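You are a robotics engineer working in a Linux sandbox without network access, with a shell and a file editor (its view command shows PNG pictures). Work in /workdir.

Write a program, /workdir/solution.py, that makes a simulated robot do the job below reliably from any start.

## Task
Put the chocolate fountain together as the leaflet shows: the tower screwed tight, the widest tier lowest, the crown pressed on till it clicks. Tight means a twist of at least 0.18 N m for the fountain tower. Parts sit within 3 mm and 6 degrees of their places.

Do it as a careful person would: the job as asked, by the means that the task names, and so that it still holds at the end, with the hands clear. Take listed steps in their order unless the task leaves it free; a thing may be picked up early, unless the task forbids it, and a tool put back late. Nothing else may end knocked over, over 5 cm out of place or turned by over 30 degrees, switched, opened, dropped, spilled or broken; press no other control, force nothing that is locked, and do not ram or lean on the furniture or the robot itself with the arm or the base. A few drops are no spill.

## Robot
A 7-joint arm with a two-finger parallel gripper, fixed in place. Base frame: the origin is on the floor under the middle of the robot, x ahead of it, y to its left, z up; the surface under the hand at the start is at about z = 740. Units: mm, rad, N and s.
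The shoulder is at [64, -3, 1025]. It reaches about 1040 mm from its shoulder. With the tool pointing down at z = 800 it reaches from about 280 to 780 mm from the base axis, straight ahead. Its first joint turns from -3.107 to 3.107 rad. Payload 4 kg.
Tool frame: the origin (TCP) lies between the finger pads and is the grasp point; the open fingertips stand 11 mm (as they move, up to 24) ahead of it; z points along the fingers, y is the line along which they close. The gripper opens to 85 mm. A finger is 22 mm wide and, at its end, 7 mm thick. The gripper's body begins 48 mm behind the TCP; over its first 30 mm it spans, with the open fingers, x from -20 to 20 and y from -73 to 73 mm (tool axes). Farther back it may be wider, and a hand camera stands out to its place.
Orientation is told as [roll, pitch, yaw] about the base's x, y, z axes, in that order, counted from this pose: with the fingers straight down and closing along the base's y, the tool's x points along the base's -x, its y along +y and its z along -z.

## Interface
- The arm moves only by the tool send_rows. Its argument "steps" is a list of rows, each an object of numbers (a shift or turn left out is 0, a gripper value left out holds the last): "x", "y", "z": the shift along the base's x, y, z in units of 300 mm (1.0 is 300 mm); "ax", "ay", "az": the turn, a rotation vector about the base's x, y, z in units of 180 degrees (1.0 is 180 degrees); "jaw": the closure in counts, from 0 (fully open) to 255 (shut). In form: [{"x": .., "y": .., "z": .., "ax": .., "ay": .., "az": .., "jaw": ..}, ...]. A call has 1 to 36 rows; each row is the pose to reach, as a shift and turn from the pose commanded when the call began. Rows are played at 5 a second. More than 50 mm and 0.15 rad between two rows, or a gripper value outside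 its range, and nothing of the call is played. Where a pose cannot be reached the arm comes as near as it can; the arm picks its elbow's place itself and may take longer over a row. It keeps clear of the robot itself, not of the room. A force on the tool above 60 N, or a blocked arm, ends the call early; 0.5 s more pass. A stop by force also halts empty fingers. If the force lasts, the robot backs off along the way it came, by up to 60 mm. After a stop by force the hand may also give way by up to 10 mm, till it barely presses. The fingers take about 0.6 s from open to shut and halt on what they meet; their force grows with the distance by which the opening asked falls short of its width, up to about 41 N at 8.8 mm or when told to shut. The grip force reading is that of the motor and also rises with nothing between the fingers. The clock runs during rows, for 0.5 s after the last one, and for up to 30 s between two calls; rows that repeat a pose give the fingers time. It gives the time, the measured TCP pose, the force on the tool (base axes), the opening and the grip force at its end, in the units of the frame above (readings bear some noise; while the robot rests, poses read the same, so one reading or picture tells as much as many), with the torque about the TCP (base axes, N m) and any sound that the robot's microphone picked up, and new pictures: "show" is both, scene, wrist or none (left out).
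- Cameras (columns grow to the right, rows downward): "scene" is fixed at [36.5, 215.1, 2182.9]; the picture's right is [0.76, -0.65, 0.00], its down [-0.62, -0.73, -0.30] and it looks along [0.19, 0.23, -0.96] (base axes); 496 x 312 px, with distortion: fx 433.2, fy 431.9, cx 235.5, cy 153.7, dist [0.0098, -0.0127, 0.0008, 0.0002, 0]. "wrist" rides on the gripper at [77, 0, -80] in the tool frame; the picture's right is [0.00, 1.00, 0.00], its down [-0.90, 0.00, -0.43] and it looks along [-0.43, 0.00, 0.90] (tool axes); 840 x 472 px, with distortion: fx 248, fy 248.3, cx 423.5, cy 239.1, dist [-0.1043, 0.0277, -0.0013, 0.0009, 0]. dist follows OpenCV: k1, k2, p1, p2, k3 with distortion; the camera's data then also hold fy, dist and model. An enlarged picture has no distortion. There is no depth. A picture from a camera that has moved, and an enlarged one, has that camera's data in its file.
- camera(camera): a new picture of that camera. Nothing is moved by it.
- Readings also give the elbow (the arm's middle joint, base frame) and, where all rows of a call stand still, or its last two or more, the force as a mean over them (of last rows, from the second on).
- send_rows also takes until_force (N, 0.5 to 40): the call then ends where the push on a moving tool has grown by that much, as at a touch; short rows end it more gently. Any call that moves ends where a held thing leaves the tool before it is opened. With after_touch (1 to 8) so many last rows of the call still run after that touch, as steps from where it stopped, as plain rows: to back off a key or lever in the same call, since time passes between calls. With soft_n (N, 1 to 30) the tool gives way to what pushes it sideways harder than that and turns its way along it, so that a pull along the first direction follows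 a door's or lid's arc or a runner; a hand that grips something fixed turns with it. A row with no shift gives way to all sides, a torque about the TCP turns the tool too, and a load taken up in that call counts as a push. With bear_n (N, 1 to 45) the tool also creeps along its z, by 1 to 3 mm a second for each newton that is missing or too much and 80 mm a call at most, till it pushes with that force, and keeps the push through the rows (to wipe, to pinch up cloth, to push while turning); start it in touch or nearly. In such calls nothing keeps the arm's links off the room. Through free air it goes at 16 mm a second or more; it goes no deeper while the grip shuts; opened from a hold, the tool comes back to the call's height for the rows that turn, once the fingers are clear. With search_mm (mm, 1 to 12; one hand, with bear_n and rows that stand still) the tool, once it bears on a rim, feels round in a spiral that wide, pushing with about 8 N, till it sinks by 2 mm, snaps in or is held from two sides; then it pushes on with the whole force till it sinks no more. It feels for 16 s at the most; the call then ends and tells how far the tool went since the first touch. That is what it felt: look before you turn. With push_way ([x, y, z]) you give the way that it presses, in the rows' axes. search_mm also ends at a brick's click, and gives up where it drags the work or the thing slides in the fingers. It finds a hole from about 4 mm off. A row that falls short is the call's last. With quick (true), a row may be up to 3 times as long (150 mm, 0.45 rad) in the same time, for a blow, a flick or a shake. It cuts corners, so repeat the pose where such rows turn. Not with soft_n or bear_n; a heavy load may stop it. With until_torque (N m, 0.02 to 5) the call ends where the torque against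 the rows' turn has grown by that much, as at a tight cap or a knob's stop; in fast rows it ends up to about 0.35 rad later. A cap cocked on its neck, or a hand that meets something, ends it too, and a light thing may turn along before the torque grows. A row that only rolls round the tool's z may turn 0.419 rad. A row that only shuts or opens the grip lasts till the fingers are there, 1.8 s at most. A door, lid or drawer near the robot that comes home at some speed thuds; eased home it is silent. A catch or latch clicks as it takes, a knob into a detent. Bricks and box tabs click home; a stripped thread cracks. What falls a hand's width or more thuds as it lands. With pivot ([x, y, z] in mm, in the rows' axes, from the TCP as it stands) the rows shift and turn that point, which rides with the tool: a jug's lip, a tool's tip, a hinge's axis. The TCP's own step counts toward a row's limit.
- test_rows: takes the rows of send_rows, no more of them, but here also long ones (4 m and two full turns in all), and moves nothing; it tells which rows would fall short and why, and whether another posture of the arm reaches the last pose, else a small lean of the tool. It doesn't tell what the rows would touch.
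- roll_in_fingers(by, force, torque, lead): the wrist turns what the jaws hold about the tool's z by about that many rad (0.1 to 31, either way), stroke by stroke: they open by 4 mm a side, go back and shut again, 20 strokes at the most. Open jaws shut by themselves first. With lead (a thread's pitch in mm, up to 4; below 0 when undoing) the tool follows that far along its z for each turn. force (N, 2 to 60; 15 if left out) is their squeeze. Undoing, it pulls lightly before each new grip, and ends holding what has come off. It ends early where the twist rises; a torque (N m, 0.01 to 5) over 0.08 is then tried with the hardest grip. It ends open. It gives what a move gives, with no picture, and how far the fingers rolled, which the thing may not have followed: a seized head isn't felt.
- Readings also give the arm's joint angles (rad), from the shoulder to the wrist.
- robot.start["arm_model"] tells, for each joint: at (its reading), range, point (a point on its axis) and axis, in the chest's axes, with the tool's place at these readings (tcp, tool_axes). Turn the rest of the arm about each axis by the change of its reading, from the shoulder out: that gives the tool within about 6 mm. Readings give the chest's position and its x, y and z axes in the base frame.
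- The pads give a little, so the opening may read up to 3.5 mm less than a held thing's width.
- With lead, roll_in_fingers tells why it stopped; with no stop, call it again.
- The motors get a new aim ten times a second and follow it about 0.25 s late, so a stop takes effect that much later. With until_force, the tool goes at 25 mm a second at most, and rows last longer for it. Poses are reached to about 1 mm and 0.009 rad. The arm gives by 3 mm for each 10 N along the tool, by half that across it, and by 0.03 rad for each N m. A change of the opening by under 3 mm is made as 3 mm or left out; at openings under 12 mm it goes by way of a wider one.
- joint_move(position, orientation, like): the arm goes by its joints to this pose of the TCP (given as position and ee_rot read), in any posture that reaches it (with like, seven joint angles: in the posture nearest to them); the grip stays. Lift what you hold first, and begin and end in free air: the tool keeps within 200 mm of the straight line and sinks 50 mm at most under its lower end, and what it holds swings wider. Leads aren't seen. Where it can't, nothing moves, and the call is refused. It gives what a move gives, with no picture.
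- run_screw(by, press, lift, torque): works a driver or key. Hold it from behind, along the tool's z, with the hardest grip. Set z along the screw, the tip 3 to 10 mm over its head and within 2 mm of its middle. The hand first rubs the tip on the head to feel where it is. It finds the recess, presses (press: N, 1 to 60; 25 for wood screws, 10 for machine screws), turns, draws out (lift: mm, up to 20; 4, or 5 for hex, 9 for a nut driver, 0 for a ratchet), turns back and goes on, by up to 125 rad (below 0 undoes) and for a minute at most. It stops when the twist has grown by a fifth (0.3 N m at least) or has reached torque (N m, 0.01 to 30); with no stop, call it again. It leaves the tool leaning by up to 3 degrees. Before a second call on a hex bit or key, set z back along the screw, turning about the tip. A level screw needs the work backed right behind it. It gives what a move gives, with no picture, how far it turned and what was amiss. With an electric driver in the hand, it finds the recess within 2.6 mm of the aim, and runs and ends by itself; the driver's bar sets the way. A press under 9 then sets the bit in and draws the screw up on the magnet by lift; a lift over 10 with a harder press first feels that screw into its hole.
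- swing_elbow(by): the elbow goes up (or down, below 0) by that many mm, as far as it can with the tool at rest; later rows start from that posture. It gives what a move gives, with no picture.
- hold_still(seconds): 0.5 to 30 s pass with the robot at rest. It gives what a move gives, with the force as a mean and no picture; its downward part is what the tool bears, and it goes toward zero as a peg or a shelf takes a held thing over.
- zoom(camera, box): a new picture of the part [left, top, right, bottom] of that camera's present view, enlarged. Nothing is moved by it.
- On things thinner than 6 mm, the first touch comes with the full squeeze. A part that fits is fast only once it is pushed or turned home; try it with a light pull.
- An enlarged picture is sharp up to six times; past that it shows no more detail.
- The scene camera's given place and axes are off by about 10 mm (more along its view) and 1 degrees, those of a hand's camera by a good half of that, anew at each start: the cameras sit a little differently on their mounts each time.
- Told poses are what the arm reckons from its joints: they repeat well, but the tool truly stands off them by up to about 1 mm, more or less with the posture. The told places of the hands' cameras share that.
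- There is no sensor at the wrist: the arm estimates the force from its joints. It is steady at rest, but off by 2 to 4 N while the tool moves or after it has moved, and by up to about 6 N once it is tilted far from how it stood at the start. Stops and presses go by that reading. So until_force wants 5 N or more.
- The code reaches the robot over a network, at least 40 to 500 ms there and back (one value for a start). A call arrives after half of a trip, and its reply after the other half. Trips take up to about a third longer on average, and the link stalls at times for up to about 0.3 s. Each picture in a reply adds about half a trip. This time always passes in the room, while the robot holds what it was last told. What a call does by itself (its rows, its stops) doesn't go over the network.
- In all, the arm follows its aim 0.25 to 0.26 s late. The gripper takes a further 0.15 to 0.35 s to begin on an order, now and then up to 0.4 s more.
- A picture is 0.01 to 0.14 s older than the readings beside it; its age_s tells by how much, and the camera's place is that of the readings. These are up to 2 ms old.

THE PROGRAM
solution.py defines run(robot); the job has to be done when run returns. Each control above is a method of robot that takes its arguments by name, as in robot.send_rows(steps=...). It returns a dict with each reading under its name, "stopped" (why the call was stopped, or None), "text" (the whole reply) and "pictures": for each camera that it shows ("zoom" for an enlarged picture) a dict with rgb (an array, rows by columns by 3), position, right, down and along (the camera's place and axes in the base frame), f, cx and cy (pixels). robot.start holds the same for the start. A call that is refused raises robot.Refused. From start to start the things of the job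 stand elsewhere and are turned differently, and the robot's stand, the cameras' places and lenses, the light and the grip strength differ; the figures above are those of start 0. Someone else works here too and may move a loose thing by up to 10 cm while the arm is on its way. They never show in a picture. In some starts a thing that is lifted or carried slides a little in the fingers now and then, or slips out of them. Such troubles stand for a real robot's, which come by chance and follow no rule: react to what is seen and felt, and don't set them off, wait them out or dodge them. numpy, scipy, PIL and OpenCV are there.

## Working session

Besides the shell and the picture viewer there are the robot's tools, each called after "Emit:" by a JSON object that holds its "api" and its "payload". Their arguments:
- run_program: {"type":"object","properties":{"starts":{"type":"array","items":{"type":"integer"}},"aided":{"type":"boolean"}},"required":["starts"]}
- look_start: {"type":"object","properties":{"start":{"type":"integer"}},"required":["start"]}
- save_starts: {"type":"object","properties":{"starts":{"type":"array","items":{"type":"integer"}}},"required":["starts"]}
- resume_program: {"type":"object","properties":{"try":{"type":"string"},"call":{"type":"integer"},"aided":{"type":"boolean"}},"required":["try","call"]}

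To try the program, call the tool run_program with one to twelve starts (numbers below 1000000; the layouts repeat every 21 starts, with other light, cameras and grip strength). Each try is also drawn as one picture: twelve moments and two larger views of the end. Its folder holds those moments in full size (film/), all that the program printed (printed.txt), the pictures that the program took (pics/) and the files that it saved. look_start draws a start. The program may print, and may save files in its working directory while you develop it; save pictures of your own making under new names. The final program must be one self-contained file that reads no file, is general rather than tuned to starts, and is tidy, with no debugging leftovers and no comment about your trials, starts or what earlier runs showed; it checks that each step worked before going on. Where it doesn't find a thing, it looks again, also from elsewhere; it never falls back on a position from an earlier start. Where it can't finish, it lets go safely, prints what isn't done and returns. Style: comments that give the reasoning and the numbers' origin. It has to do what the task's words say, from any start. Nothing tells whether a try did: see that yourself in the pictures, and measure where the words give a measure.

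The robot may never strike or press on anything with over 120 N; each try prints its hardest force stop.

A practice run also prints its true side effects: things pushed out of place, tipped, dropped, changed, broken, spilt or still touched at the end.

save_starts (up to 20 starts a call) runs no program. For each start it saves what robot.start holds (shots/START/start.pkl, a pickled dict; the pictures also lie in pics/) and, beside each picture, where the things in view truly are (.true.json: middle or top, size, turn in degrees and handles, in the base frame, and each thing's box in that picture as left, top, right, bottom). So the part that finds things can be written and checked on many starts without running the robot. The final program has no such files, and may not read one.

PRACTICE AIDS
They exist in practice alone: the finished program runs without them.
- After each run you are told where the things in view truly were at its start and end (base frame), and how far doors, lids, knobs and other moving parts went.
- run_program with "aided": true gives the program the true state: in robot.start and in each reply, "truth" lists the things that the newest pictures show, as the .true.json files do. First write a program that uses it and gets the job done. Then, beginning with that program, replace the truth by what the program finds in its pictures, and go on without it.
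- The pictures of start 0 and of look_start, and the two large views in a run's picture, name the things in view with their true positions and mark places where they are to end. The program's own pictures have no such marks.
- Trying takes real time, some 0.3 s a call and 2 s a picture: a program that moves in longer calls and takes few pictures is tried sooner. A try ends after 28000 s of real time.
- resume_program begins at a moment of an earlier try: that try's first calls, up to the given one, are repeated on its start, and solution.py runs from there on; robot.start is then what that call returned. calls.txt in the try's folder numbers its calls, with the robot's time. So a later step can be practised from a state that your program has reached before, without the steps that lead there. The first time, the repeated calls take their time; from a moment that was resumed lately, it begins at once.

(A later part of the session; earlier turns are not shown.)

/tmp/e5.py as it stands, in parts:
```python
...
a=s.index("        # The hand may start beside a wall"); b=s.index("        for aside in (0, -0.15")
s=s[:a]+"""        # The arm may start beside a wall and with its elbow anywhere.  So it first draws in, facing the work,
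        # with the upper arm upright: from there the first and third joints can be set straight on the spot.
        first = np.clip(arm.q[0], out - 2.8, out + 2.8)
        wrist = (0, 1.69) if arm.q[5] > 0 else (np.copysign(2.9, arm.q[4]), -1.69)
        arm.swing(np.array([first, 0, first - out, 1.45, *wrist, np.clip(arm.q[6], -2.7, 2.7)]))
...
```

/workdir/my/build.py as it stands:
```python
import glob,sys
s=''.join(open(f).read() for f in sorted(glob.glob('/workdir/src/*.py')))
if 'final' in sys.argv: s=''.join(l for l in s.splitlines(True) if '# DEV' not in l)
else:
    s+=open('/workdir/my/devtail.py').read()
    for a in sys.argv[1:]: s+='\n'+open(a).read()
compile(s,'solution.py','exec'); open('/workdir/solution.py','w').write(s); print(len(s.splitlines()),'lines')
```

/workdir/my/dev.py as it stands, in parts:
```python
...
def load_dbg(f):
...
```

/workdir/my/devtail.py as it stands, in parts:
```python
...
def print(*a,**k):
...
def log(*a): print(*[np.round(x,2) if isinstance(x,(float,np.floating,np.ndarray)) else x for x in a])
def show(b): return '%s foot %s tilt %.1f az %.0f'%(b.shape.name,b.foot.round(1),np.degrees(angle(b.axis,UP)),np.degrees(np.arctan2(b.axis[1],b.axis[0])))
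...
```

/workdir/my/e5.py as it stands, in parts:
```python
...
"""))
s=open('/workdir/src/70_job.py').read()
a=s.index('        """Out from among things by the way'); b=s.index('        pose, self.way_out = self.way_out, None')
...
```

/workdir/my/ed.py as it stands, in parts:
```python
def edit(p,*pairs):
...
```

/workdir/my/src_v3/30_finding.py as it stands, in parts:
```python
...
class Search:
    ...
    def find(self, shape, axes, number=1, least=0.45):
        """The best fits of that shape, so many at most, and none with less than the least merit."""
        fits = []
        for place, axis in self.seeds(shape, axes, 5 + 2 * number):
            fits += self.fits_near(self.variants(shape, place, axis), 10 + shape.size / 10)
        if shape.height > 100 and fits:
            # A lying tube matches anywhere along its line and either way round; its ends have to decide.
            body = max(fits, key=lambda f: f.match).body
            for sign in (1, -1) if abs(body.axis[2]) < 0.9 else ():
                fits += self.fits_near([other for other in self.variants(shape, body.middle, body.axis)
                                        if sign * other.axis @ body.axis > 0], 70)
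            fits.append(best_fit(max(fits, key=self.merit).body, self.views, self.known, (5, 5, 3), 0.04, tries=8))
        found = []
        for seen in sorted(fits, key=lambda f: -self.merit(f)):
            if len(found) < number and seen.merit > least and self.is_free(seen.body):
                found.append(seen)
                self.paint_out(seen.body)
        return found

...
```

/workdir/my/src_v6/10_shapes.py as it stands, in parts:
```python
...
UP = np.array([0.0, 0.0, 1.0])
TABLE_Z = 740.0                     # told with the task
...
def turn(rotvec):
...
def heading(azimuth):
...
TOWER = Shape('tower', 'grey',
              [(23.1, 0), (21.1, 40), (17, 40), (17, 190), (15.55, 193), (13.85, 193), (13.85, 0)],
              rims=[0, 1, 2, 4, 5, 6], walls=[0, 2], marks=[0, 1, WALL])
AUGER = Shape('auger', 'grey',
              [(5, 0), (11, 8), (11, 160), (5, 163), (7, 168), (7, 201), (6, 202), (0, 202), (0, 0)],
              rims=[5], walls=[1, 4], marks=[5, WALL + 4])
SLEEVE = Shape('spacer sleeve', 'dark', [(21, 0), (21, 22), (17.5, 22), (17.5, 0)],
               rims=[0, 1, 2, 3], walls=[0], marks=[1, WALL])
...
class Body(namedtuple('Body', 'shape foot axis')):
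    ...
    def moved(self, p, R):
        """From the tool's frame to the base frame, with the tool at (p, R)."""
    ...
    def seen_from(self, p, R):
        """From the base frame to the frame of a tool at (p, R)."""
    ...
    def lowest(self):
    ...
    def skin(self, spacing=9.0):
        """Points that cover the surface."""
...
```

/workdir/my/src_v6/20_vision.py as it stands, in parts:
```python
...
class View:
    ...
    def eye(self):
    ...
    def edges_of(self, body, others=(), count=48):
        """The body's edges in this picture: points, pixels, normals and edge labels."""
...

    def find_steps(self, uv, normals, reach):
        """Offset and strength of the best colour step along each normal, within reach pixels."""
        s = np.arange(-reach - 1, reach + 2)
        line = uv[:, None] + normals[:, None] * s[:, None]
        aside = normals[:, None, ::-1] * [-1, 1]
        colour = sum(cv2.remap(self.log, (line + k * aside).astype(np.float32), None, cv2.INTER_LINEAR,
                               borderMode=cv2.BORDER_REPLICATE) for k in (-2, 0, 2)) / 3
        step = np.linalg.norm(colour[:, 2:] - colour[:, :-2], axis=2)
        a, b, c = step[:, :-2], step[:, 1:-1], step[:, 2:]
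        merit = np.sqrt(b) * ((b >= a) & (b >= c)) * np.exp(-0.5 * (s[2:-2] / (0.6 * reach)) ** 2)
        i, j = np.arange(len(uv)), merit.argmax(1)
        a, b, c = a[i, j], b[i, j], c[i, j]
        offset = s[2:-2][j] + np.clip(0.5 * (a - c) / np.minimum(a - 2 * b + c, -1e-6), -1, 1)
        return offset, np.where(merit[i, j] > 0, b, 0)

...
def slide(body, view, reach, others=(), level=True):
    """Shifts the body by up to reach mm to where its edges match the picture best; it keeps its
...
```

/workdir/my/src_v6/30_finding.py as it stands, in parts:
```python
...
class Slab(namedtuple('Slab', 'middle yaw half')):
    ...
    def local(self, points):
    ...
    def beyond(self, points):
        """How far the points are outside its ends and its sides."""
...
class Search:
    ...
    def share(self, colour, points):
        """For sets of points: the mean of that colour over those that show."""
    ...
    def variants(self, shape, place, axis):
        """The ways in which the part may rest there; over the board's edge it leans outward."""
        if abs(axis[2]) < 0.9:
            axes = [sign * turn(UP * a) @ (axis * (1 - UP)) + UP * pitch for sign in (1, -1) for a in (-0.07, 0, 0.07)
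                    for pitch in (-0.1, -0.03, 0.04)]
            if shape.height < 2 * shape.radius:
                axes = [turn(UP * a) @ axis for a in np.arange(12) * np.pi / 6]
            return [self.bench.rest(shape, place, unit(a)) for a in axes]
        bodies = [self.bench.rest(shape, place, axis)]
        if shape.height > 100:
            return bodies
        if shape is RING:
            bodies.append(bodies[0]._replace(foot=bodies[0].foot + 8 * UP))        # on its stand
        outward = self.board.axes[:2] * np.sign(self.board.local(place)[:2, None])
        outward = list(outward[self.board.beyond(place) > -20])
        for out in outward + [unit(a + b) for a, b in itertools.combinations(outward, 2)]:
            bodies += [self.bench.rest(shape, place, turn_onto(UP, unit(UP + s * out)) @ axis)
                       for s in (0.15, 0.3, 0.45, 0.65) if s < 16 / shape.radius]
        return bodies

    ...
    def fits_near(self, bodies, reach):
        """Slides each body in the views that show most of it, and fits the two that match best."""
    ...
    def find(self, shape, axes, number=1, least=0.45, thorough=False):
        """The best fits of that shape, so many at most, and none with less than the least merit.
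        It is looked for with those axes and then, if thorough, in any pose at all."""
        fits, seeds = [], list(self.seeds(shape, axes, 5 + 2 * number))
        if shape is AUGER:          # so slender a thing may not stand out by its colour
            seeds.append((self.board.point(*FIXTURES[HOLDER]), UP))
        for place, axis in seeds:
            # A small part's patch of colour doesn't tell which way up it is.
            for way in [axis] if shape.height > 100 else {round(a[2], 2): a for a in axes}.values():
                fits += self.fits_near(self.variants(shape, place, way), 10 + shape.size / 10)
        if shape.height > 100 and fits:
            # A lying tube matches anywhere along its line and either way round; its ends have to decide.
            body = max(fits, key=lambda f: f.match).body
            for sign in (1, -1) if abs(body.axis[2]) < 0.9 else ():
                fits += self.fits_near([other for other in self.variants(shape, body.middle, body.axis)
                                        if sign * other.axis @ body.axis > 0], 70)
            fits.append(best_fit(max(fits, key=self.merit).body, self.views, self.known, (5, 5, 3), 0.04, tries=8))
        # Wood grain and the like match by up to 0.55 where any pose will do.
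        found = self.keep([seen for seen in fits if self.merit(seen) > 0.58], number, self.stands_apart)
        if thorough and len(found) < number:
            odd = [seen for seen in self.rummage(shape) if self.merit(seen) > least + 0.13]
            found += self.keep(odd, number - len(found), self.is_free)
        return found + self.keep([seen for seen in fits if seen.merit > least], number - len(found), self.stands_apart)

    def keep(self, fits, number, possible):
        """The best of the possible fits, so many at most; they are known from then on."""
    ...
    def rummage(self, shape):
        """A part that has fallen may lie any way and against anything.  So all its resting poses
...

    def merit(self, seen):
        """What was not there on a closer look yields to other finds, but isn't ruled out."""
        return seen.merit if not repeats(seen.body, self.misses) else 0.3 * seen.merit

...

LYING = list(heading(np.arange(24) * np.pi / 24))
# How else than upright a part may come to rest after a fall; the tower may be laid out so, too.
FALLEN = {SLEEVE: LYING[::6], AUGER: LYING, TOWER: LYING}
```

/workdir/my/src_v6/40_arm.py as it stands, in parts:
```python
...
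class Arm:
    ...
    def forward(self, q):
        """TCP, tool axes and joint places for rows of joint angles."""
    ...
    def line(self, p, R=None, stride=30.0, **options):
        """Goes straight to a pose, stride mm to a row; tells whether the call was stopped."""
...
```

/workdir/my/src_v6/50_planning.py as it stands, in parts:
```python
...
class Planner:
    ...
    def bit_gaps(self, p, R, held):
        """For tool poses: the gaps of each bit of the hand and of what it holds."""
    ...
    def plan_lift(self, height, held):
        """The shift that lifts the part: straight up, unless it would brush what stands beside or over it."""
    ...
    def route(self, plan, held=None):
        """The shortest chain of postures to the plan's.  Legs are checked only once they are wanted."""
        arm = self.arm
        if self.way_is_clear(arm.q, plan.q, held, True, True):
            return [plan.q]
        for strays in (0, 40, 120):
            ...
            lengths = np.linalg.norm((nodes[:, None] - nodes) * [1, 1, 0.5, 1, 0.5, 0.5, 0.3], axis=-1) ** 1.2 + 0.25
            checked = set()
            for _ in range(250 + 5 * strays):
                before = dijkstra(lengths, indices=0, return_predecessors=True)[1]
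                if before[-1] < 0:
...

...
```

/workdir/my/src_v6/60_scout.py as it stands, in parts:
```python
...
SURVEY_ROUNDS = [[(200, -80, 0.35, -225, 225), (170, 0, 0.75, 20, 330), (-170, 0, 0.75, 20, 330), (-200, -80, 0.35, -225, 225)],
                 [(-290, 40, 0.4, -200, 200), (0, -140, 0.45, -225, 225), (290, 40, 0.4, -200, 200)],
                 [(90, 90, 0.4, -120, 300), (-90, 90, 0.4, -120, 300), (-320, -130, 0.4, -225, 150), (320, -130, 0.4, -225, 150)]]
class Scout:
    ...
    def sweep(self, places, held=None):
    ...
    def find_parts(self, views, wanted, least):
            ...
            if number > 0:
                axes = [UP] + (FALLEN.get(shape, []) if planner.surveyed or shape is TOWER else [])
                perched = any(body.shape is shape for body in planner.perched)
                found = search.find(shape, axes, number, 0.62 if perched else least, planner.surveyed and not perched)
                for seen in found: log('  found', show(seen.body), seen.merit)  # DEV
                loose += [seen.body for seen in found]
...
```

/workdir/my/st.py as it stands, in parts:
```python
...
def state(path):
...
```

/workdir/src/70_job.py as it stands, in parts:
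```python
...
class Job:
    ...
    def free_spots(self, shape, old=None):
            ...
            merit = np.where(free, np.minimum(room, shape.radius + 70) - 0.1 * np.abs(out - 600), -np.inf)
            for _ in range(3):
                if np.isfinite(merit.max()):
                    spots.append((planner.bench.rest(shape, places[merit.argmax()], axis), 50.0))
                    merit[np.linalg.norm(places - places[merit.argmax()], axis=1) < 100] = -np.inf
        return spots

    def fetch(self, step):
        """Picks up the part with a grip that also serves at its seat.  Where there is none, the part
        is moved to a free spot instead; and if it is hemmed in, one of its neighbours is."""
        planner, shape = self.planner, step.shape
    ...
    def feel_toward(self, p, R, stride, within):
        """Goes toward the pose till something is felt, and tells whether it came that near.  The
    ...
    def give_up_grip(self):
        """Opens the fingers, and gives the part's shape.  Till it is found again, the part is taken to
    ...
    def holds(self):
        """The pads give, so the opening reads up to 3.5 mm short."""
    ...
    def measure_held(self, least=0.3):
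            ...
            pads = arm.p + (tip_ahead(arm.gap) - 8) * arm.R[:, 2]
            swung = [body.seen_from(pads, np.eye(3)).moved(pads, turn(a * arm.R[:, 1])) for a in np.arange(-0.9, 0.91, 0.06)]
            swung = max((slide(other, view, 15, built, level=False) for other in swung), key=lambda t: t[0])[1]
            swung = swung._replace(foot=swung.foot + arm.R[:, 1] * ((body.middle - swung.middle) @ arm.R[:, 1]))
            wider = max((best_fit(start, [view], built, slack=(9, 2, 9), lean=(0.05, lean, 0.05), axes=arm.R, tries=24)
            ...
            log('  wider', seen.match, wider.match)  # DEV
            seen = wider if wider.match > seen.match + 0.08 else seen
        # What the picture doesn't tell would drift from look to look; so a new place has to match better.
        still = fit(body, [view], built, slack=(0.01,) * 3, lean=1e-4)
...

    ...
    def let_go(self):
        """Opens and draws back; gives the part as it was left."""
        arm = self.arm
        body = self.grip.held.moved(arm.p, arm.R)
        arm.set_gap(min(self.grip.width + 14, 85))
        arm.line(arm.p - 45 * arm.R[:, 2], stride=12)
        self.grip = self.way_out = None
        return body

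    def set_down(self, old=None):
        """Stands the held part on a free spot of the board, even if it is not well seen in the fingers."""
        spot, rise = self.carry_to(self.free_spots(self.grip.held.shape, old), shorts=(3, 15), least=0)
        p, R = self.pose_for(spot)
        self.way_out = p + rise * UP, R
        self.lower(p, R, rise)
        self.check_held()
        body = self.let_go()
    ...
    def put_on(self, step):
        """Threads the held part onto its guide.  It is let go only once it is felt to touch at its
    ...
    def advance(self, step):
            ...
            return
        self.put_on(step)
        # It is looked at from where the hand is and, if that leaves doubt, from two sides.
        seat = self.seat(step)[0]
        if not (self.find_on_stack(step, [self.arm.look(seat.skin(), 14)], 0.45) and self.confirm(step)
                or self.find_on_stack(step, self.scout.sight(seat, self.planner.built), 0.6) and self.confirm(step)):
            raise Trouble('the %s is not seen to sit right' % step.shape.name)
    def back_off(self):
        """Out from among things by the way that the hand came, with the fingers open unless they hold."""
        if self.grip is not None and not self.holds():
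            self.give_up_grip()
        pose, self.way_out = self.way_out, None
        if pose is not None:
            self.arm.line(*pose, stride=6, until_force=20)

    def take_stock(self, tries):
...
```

```bash
cd /workdir && cat > my/e1.py <<'EOF'
from ed import edit
edit('/workdir/src/30_finding.py',
("""            if shape.height < 2 * shape.radius:
                axes = [turn(UP * a) @ axis for a in np.arange(12) * np.pi / 6]
""",""),
("""            # A small part's patch of colour doesn't tell which way up it is.
            for way in [axis] if shape.height > 100 else {round(a[2], 2): a for a in axes}.values():
                fits += self.fits_near(self.variants(shape, place, way), 10 + shape.size / 10)
""","""            fits += self.fits_near(self.variants(shape, place, axis), 10 + shape.size / 10)
"""),
("""        # Wood grain and the like match by up to 0.55 where any pose will do.
        found = self.keep([seen for seen in fits if self.merit(seen) > 0.58], number, self.stands_apart)
        if thorough and len(found) < number:
            odd = [seen for seen in self.rummage(shape) if self.merit(seen) > least + 0.13]
""","""        # The more poses are tried, the better the best chance match is; so an odd pose needs a higher merit.
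        fits = [self.tinted(seen) for seen in fits]
        found = self.keep([seen for seen in fits if self.merit(seen) > least + 0.13], number, self.stands_apart)
        if thorough and len(found) < number:
            odd = [seen for seen in map(self.tinted, self.rummage(shape)) if self.merit(seen) > least + 0.13]
"""),
("""    def merit(self, seen):
        \"\"\"What was not""","""    def tinted(self, seen):
        \"\"\"Wood grain has edges too, but not the part's colour; so a fit without that counts for less.\"\"\"
        factor = 0.8 + 0.2 * min(self.share(seen.body.shape.colour, seen.body.skin()[None])[0] / 0.3, 1)
        return seen._replace(match=factor * seen.match, marks=factor * seen.marks)

    def merit(self, seen):
        \"\"\"What was not"""),
("""

LYING = list(heading(np.arange(24) * np.pi / 24))
# How else than upright a part may come to rest after a fall; the tower may be laid out so, too.
FALLEN = {SLEEVE: LYING[::6], AUGER: LYING, TOWER: LYING}
""",""))
edit('/workdir/src/60_scout.py',
("""                axes = [UP] + (FALLEN.get(shape, []) if planner.surveyed or shape is TOWER else [])
                perched = any(body.shape is shape for body in planner.perched)
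                found = search.find(shape, axes, number, 0.62 if perched else least, planner.surveyed and not perched)
""","""                lying = shape is TOWER or shape is AUGER and planner.surveyed
                perched = any(body.shape is shape for body in planner.perched)
                found = search.find(shape, [UP, *heading(np.arange(24 * lying) * np.pi / 24)], number,
                                    0.62 if perched else least, planner.surveyed and not perched and shape is wanted[0])
"""))
edit('/workdir/src/70_job.py',
("""            swung = [body.seen_from(pads, np.eye(3)).moved(pads, turn(a * arm.R[:, 1])) for a in np.arange(-0.9, 0.91, 0.06)]
            swung = max((slide(other, view, 15, built, level=False) for other in swung), key=lambda t: t[0])[1]
""","""            swung = [body.seen_from(pads, np.eye(3)).moved(pads, turn(a * arm.R[:, 1])) for a in np.arange(-15, 16) * 0.06]
            # A pose that shows but few edges could match by chance.
            enough = 0.5 * len(view.edges_of(body, built)[0])
            swung = max((slide(other, view, 15, built, level=False) for other in swung
                         if len(view.edges_of(other, built)[0]) >= enough), key=lambda t: t[0])[1]
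"""),
("""            seen = wider if wider.match > seen.match + 0.08 else seen
""","""            if wider.match > seen.match + 0.08 and len(view.edges_of(wider.body, built)[0]) >= enough:
                seen = wider
"""),
("""        \"\"\"Out from among things by the way that the hand came, with the fingers open unless they hold.\"\"\"
        if self.grip is not None and not self.holds():
            self.give_up_grip()
        pose, self.way_out = self.way_out, None
        if pose is not None:
            self.arm.line(*pose, stride=6, until_force=20)
""","""        \"\"\"Out from among things by the way that the hand came, with the fingers open unless they hold;
        and further up if it is still close to any.\"\"\"
        arm, planner = self.arm, self.planner
        if self.grip is not None and not self.holds():
            self.give_up_grip()
        pose, self.way_out, held = self.way_out, None, self.grip and self.grip.held
        if pose is not None:
            arm.line(*pose, stride=6, until_force=20)
        if planner.surveyed and planner.bit_gaps(arm.p, arm.R, held)[0].min() < 8:
            self.feel_toward(arm.p + planner.plan_lift(60, held), arm.R, 5, 3)
"""),
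("""        for _ in range(3):
            try:
                self.back_off()
                if self.planner.surveyed:
                    self.scout.sweep(SURVEY_ROUNDS[0][:1], self.grip and self.grip.held)
                if self.grip is None:
                    break
                self.set_down()
""","""        arm = self.arm
        for attempt in range(4):
            try:
                self.back_off()
                if self.planner.surveyed:
                    self.scout.sweep(SURVEY_ROUNDS[0][:1], self.grip and self.grip.held)
                if self.grip is None:
                    break
                if attempt < 2:
                    self.set_down()
                else:           # no free spot can be reached, so it is stood on whatever is below
                    self.feel_toward(arm.p + UP * (TABLE_Z - self.grip.held.moved(arm.p, arm.R).lowest()), arm.R, 5, 0)
                    self.planner.lost.append(self.let_go())
"""))
EOF
cd my && python3 e1.py && cd .. && grep -n "FALLEN\|LYING" src/*.py my/*.py | cut -c1-140; cat my/bench.py | head -60
```

```text
my/bench.py:47:                if sh in wanted: F+=S.find(sh,[UP]+FALLEN.get(sh,[]),wanted.count(sh))
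my/e1.py:31:LYING = list(heading(np.arange(24) * np.pi / 24))
my/e1.py:33:FALLEN = {SLEEVE: LYING[::6], AUGER: LYING, TOWER: LYING}
my/e1.py:36:("""                axes = [UP] + (FALLEN.get(shape, []) if planner.surveyed or shape is TOWER else [])
my/t13.py:8:    for place,axis in S.seeds(TOWER,LYING+[UP],7):
my/t3.py:7:    for sh,axes,n in [(BOWL,[UP],1),(RING,[UP],1),(CROWN,[UP],1),]+[(k,[UP],1) for k in TIERS]+[(AUGER,[UP],1),(TOWER,LYING+[UP],
my/t5.py:10:    for sh,axes,n in [(BOWL,[UP],1),(RING,[UP],1),(CROWN,[UP],1)]+[(k,[UP],1) for k in TIERS]+[(AUGER,[UP],1),(TOWER,LYING+[UP],
# the finder on all saved surveys of a run: bench.py RUN [starts]
exec(open('/workdir/my/st.py').read())
import re,json
ORDER=[BOWL,RING,CROWN]+TIERS+[AUGER,TOWER,SLEEVE]
def truths(d,s):
    T=[]
    for k in ('scene','wrist'): T+=[(t['name'],np.array(t['centre']),t['tilt']) for t in json.load(open(f'/workdir/shots/{s%21}/pics/000_{k}.true.json'))['things']]
    for l in lines(d):
        m=re.match(r'  TRUTH (.*?) \[(.*?)\] .* tilt (\d+)',l)
        if m: T.append((m[1],np.array(eval(m[2])),int(m[3])))
    return [(SHAPES[n],c,t) for n,c,t in T if n in SHAPES]
def lines(d):
    f='/workdir/runs/%s/log.txt'%d
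    return open(f if os.path.exists(f) else f[:-7]+'printed.txt').read().splitlines()
def cases(d):
    """(pkl, following state) of each survey round"""
    out=[];pend=[]
    for l in lines(d):
        m=re.search(r'dbg (\d+) survey',l)
        if m: pend.append(m[1])
        m=re.match(r'== checkpoint (\d+)',l)
        if m: out+=[(p,int(m[1])) for p in pend]; pend=[]
    return out
def setup(d,p,n,cache={}):
    V,B,_=load_dbg('/workdir/runs/%s/dbg/%s_survey.pkl'%(d,p)); job=state('%s/state_%03d.pkl'%(d,n)); pl=job.planner
    if d not in cache:
        board=find_board(V,pl.bench.table); cache[d]=pl.bench._replace(board=board)
    return V,cache[d],pl.built,[st.shape for st in job.steps]
def report(S,F,wanted,T):
    out=[]
    for sh in ORDER:
        c=[f for f in F if f.body.shape is sh]; nm=sh.name.replace(' tier','').split()[-1]
        out+=[nm+' MISSING']*(wanted.count(sh)-len(c))
        for f in c:
            e=min([np.linalg.norm(f.body.middle-c) for s,c,t in T if s is sh]+[999])
            out.append('%s %.2f'%(nm,S.merit(f))+(' E%.0f'%e if e>5 else '')+(' az%.0f'%np.degrees(np.arctan2(f.body.axis[1],f.body.axis[0])) if sh is TOWER else ''))
    return ', '.join(out)
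if __name__=='__main__' and len(sys.argv)>1 and sys.argv[0].endswith('bench.py'):
    for a in sys.argv[2:]:
        s=int(a.split(':')[0]); d='%s_start%d'%(sys.argv[1],s); T=truths(d,s); C=cases(d)
        setup(d,*C[0])
        for p,n in C:
            if ':' in a and p not in a.split(':')[1].split(',') or ':' not in a and p!=C[0][0]: continue
            V,bench,built,wanted=setup(d,p,n); t=time.time()
            S=Search(V,bench,built+bench.fixtures()[:2]); F=[]
            for sh in ORDER:
                if sh in wanted: F+=S.find(sh,[UP]+FALLEN.get(sh,[]),wanted.count(sh))
            print(s,p,len(V),'%.0fs'%(time.time()-t),report(S,F,wanted,T),flush=True)
            sheet([draw(v,S.known) for v in V],2 if len(V)<5 else 3,'my/b_%d_%s.png'%(s,p),1 if len(V)<5 else 0.66)
```

```bash
cd /workdir && sed -i 's/\[UP\]+FALLEN.get(sh,\[\])/[UP,*heading(np.arange(24*(sh is TOWER))*np.pi\/24)]/' my/bench.py && cat my/res.py && echo /workdir/runs/039_start66/state_219.pkl > my/resume.txt; python3 my/build.py my/res.py
```

```text
def run(robot):
    job=restore(robot,open('/workdir/my/resume.txt').read().strip())
    job.run()
2099 lines
```

Emit:
{"api": "resume_program", "payload": {"try": "039_start66", "call": 219, "aided": true}}

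```text
start 66: the program ran to its end; ended at 1209 s after 339 calls; force stops 0; side effects: none; picture: runs/040_start66/film.png
truly, at the start (base frame, mm): fountain motor middle [283.0, 304.0, 806.0], turned 136.0 degrees; fountain bowl middle [199.0, 646.0, 773.0], turned -45.0 degrees; sealing ring middle [347.0, 575.0, 763.0], turned -45.0 degrees; spiral auger middle [605.0, 310.0, 853.0], turned -45.0 degrees; widest tier middle [169.0, 453.0, 770.0], turned -45.0 degrees; spacer sleeve middle [698.0, 150.0, 758.0], turned 98.0 degrees; wide tier middle [460.0, 250.0, 769.0], turned -126.0 degrees; spacer sleeve middle [405.0, 407.0, 763.0], turned 2.0 degrees; narrow tier middle [50.0, 547.0, 768.0], turned -45.0 degrees; spacer sleeve middle [758.0, 241.0, 758.0], turned 34.0 degrees; narrowest tier middle [535.0, 120.0, 767.0], turned 141.0 degrees; fountain tower middle [332.0, 442.0, 772.0], turned -157.0 degrees; fountain crown middle [629.0, 192.0, 766.0], turned 129.0 degrees; fountain board middle [358.0, 395.0, 766.0], turned -45.0 degrees
truly, at the end (base frame, mm): fountain motor middle [283.0, 304.0, 806.0], turned 136.0 degrees; fountain bowl middle [283.0, 304.0, 858.0], turned -15.0 degrees; spiral auger middle [282.0, 305.0, 961.0], turned -145.0 degrees; widest tier middle [284.0, 303.0, 887.0], turned -104.0 degrees; wide tier middle [283.0, 304.0, 928.0], turned -95.0 degrees; narrow tier middle [283.0, 304.0, 969.0], turned -93.0 degrees; narrowest tier middle [282.0, 304.0, 1010.0], turned 170.0 degrees; fountain tower middle [283.0, 304.0, 943.0], turned -73.0 degrees; fountain crown middle [283.0, 304.0, 1042.0], turned 160.0 degrees; fountain board middle [358.0, 395.0, 766.0], turned -45.0 degrees
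The fountain is together.
```

```bash
cd /workdir && grep -v -E "dbg|TRUTH" runs/040_start66/log.txt | head -32 | cut -c1-150; echo /workdir/runs/039_start61/state_132.pkl > my/resume.txt; python3 my/build.py my/res.py
```

```text
== checkpoint 219 auger t=541 real 314
grip auger False 4.42 tilt 90.0 [-65.     0.    17.81] open 40
  seen auger foot [682.  399.5 762. ] tilt 89.5 az -159 moved [ 0.09 -0.26 -0.27] 0.61 0.99 0.76
  seen auger foot [681.9 399.5 760. ] tilt 88.8 az -159 moved [-0.09  0.05 -0.83] 0.62 0.97 0.76
  gap 21.6 44.5 [-0.3, 0.1, 0.2]
  lifted [  0.61 -28.78  59.28]
  wider 0.51 0.76
  held [28.4   3.42 53.64] [-0.34 43.51 -2.87] y -1.61 -0.05 0.76 0.76
  route 2 [1.05 0.2  0.56 0.37 0.22 0.49 2.09]
  held [ 0.45 -3.27  0.5 ] [1.75 0.03 1.47] y -0.85 -0.01 0.7 0.7
  down NO TOUCH [-0.42  0.49 -6.01]
== checkpoint 242 auger t=607 real 367
grip auger True 4.12 tilt 90.0 [-197.      0.     18.08] open 32
  seen auger foot [359.6 428.1 763.8] tilt 90.9 az 134 moved [-4.03  2.05 -0.72] 0.63 0.6 1.0
  seen auger foot [360.4 427.8 761.6] tilt 89.9 az 134 moved [ 0.71 -0.47 -0.45] 0.68 0.65 1.0
  gap 13.5 45.0 [-0.4, 0.9, -0.1]
  lifted [-1.68  3.23 60.  ]
  held [-0.67 -0.91 -1.86] [-0.   -0.91  0.72] y 0.2 0.01 0.79 0.69
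  route 2 [1.81 0.83 0.59 1.34 1.53 0.87 1.18]
  held [-0.2   0.64 -0.66] [ 0.    0.07 -0.36] y 0.2 0.0 0.71 0.66
  route 1 [0.39 0.17 0.61 0.24 0.91 0.23 0.64]
  vantage -86.17 -129.15 0.8 54
  vantage 59.21 -142.65 0.85 54
  guide [ 0.96 -0.38  0.96] 0.92 0.92
  route 1 [0.36 0.11 0.53 0.17 0.69 0.56 0.24]
  held [-0.14 -0.18 -0.23] [-0.   -0.07  0.1 ] y 0.2 0.0 0.83 0.83
  touch stopped in row 13: the force on the tool [-0.6   0.09  5.54] [0.4, 2.3, -0.4] [0.26, 0.12, 0.2]
  down stopped in row 13: the force o [-0.6   0.09 -0.46]
  part off [-0.57  0.18 -0.45] tilt 0.03
  on stack [ 0.03 -0.45 -0.12] 0.31 0.74 0.74 0.33
== checkpoint 276 widest tier t=676 real 419
grip widest tier True 2.89 tilt 60.0 [-32.5    0.    29.38] open 62.4
2099 lines
```

Emit:
{"api": "resume_program", "payload": {"try": "039_start61", "call": 132, "aided": true}}

```text
start 61: the program ran to its end; ended at 1992 s after 394 calls; force stops 0; side effects: choc tower on the floor; picture: runs/041_start61/film.png
truly, at the start (base frame, mm): fountain motor middle [337.0, 539.0, 806.0], turned 145.0 degrees; fountain bowl middle [114.0, 723.0, 773.0], turned -45.0 degrees; sealing ring middle [263.0, 653.0, 763.0], turned -45.0 degrees; spiral auger middle [523.0, 390.0, 853.0], turned -45.0 degrees; widest tier middle [86.0, 531.0, 770.0], turned -45.0 degrees; spacer sleeve middle [408.0, 421.0, 763.0], turned -134.0 degrees; wide tier middle [333.0, 237.0, 769.0], turned -44.0 degrees; spacer sleeve middle [389.0, 136.0, 763.0], turned -172.0 degrees; narrow tier middle [-80.0, 669.0, 768.0], turned 142.0 degrees; spacer sleeve middle [431.0, 313.0, 763.0], turned 127.0 degrees; narrowest tier middle [575.0, 186.0, 764.0], turned -45.0 degrees; fountain tower middle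 [508.0, 512.0, 767.0], turned 97.0 degrees; fountain crown middle [267.0, 377.0, 766.0], turned 12.0 degrees; fountain board middle [275.0, 473.0, 766.0], turned -45.0 degrees
truly, at the end (base frame, mm): fountain motor middle [337.0, 539.0, 806.0], turned 145.0 degrees; fountain bowl middle [337.0, 539.0, 858.0], turned -63.0 degrees; sealing ring middle [337.0, 539.0, 844.0], turned -66.0 degrees; spiral auger middle [523.0, 390.0, 853.0], turned -45.0 degrees; widest tier middle [86.0, 531.0, 770.0], turned -45.0 degrees; spacer sleeve middle [408.0, 421.0, 763.0], turned -134.0 degrees; wide tier middle [333.0, 237.0, 769.0], turned -44.0 degrees; spacer sleeve middle [389.0, 136.0, 763.0], turned -172.0 degrees; narrow tier middle [-80.0, 669.0, 768.0], turned 142.0 degrees; spacer sleeve middle [461.0, 296.0, 763.0], turned 125.0 degrees; narrowest tier middle [575.0, 186.0, 764.0], turned -45.0 degrees; fountain tower middle [2.0, 253.0, 19.0], turned 84.0 degrees; fountain crown middle [267.0, 377.0, 766.0], turned 12.0 degrees; fountain board middle [275.0, 473.0, 766.0], turned -45.0 degrees
Setback: the place is out of reach.
Setback: the arm fell short on its way (the held thing left the tool; the commanded pose is now the measured one).
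Setback: the tower is not to be seen.
Setback: the tower is not to be seen.
Setback: the tower is not to be seen.
Setback: the tower is not to be seen.
Setback: the tower is not to be seen.
Setback: the tower is not to be seen.
Setback: the tower is not to be seen.
Setback: the tower is not to be seen.
Setback: the tower is not to be seen.
Setback: the tower is not to be seen.
Not done: tower, auger, widest tier, spacer sleeve, wide tier, spacer sleeve, narrow tier, spacer sleeve, narrowest tier, crown
```

```bash
cd /workdir && grep -H "^DROP" runs/039_start{55,60,65}/log.txt | cut -c1-150; grep -v -E "dbg|TRUTH" runs/041_start61/log.txt | head -20 | cut -c1-190; cat > my/t.py <<'EOF'
exec(open('/workdir/my/st.py').read())
import re
for d in sorted(glob.glob('/workdir/runs/039_start*')):
    st=sorted(glob.glob(d+'/state_*.pkl'))[1]; pl=state('/'.join(st.split('/')[-2:])).planner
    for l in open(d+'/log.txt'):
        m=re.match(r'DROP (.*) at \[(.*?)\]',l)
        if m: P=np.array(m[2].split(),float); print(d[-7:],m[1],pl.bench.table.local(P).round(),pl.bench.table.half.round())
EOF
python3 my/t.py
```

```text
runs/039_start55/log.txt:DROP bowl at [180.09 549.69 896.88] frac 0.25 motor [313.19 392.18 752.  ]
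runs/039_start55/log.txt:DROP sealing ring at [263.33 567.13 898.18] frac 0.21 motor [313.59 392.02 752.  ]
runs/039_start55/log.txt:DROP widest tier at [ 45.5  402.96 955.21] frac 0.4 motor [314.08 390.97 752.  ]
runs/039_start60/log.txt:DROP bowl at [215.89 671.69 914.93] frac 0.5 motor [272.82 522.47 752.  ]
runs/039_start60/log.txt:DROP sealing ring at [289.09 598.61 998.3 ] frac 0.38 motor [273.2  522.02 752.  ]
runs/039_start60/log.txt:DROP tower at [451.91 271.03 839.06] frac 0.08 motor [273.18 522.59 752.  ]
runs/039_start60/log.txt:DROP widest tier at [ 196.46  540.84 1170.76] frac 0.58 motor [272.84 521.   752.  ]
runs/039_start65/log.txt:DROP sealing ring at [309.79 564.83 947.98] frac 0.38 motor [290.65 477.11 752.  ]
== checkpoint 132 tower t=322 real 144
  route 1 [0.31 0.47 0.04 0.22 0.23 0.39 0.1 ]
stack 0.57 0.82 [ 0.09 -0.14  0.12]
== checkpoint 144 tower t=350 real 161
Setback: the place is out of reach.
== checkpoint 145 tower t=350 real 162
  NOTE 368.2 thud the held thing left the tool; the commanded pose is now the measured one [ 263.7  460.2 1058.6] 0.0
  SWING [ 0.91  0.23 -0.55  1.74  0.63  0.88 -0.79] [ 0.91  0.21 -0.53  1.76  0.62  0.84 -0.78] the held thing left the tool; the commanded pose is now the measured one
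Setback: the arm fell short on its way (the held thing left the tool; the commanded pose is now the measured one).
== checkpoint 153 tower t=368 real 174
  NOTE 370.6 thud None [ 263.9  459.8 1058.5] 58.4
stack 0.56 0.84 [-0.09 -0.34  0.15]
  rummage tower 1892667
  found spacer sleeve foot [459.8 294.1 752.7] tilt 1.8 az 153 0.53
missing ['tower']
  vantage 19.92 70.76 0.0 54
  vantage -20.25 69.53 0.0 54
  on stack [-0.38  0.18 22.32] 0.23 0.06 0.06 0.51
stack 0.55 0.83 [ 0.17  0.19 -0.08]
  rummage tower 1912563
start55 bowl [-185.  -35.  897.] [458. 270.]
start55 sealing ring [-138.   36.  898.] [458. 270.]
start55 widest tier [-177. -234.  955.] [458. 270.]
start56 wide tier [  94. -127. 1171.] [457. 270.]
start57 spacer sleeve [ 125.   47. 1049.] [458. 270.]
start57 spacer sleeve [108. 123. 793.] [458. 270.]
start57 crown [ 208. -174. 1108.] [458. 270.]
start58 bowl [-163.  -22.  917.] [458. 270.]
start58 sealing ring [-106.   22.  902.] [458. 270.]
start60 bowl [-145.  -25.  915.] [458. 270.]
start60 sealing ring [-42. -25. 998.] [458. 270.]
start60 tower [ 305. -143.  839.] [458. 270.]
start60 widest tier [ -67. -132. 1171.] [458. 270.]
start61 tower [  56.   -9. 1128.] [458. 270.]
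start64 sealing ring [-20. -89. 925.] [458. 270.]
start64 narrow tier [-188. -225. 1154.] [458. 270.]
start65 sealing ring [-55. -35. 948.] [458. 270.]
start66 sealing ring [-102.   23.  849.] [456. 270.]
start66 auger [ 149.  -65. 1154.] [456. 270.]
start67 tower [170. -46. 901.] [458. 270.]
start67 auger [ 151.  -31. 1154.] [458. 270.]
start67 wide tier [ 174. -126.  991.] [458. 270.]
start67 narrow tier [-224. -186.  977.] [458. 270.]
```

```bash
cd /workdir && cat > my/e1.py <<'EOF'
from ed import edit
edit('/workdir/src/20_vision.py',
("""    def find_steps(self""","""    def span(self, body, others=()):
        \"\"\"Over how many pixels the body's edges spread.\"\"\"
        uv = self.edges_of(body, others)[1]
        return np.linalg.norm(np.ptp(uv, axis=0)) if len(uv) else 0.0

    def find_steps(self"""))
edit('/workdir/src/70_job.py',
("""            # A pose that shows but few edges could match by chance.
            enough = 0.5 * len(view.edges_of(body, built)[0])
            swung = max((slide(other, view, 15, built, level=False) for other in swung
                         if len(view.edges_of(other, built)[0]) >= enough), key=lambda t: t[0])[1]
""","""            # A pose that shows little of the part, or shows it end on, could match by chance.
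            enough = 0.5 * view.span(body, built)
            swung = max((slide(other, view, 15, built, level=False) for other in swung if view.span(other, built) >= enough),
                        key=lambda t: t[0])[1]
"""),
("len(view.edges_of(wider.body, built)[0]) >= enough","view.span(wider.body, built) >= enough"),
("""        self.put_on(step)
        # It is looked""","""        try:
            self.put_on(step)
        except NoWay:           # it has shifted in the fingers, so that this grip no longer serves
            return self.set_down()
        # It is looked"""))
edit('/workdir/src/50_planning.py',
("""            checked = set()
""","""            if held is not None:        # in case it slips, a part is carried well inside the table's edges
                p, R, _ = arm.forward(nodes)
                lengths += np.maximum(self.bench.table.beyond(p + R @ held.middle).max(-1) + 130, 0) / 100
            checked = set()
"""))
EOF
cd my && python3 e1.py && cd .. && cat > my/t.py <<'EOF'
exec(open('/workdir/my/st.py').read())
V,B,O=load_dbg('/workdir/runs/039_start66/dbg/041_held.pkl'); v=V[0]
V0,B0,_=load_dbg('/workdir/runs/039_start66/dbg/040_take.pkl')
true=B0[0].seen_from(*V0[0].tool).moved(*v.tool)
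for b in (true,B[0]): print(show(b),v.span(b),len(v.edges_of(b)[0]))
pts,uv,n,l=v.edges_of(B[0]); print(uv[::3].round(), ((pts-v.eye)@v.axes[2])[::3].round())
EOF
python3 my/t.py
```

```text
auger foot [681.7 370.3 795.6] tilt 87.5 az -159 343.6848634419566 43
auger foot [652.8 352.9 769.3] tilt 37.8 az -162 94.09124169465076 42
[[401. 306.]
 [401. 305.]
 [399. 304.]
 [397. 302.]
 [394. 299.]
 [388. 295.]
 [377. 285.]
 [415. 309.]
 [416. 309.]
 [418. 309.]
 [420. 308.]
 [423. 307.]
 [428. 306.]
 [440. 304.]] [166. 146. 112.  92.  72.  52.  32. 159. 139. 119.  99.  79.  58.  38.]
```

```bash
cd /workdir && python3 my/build.py
```

```text
2106 lines
```

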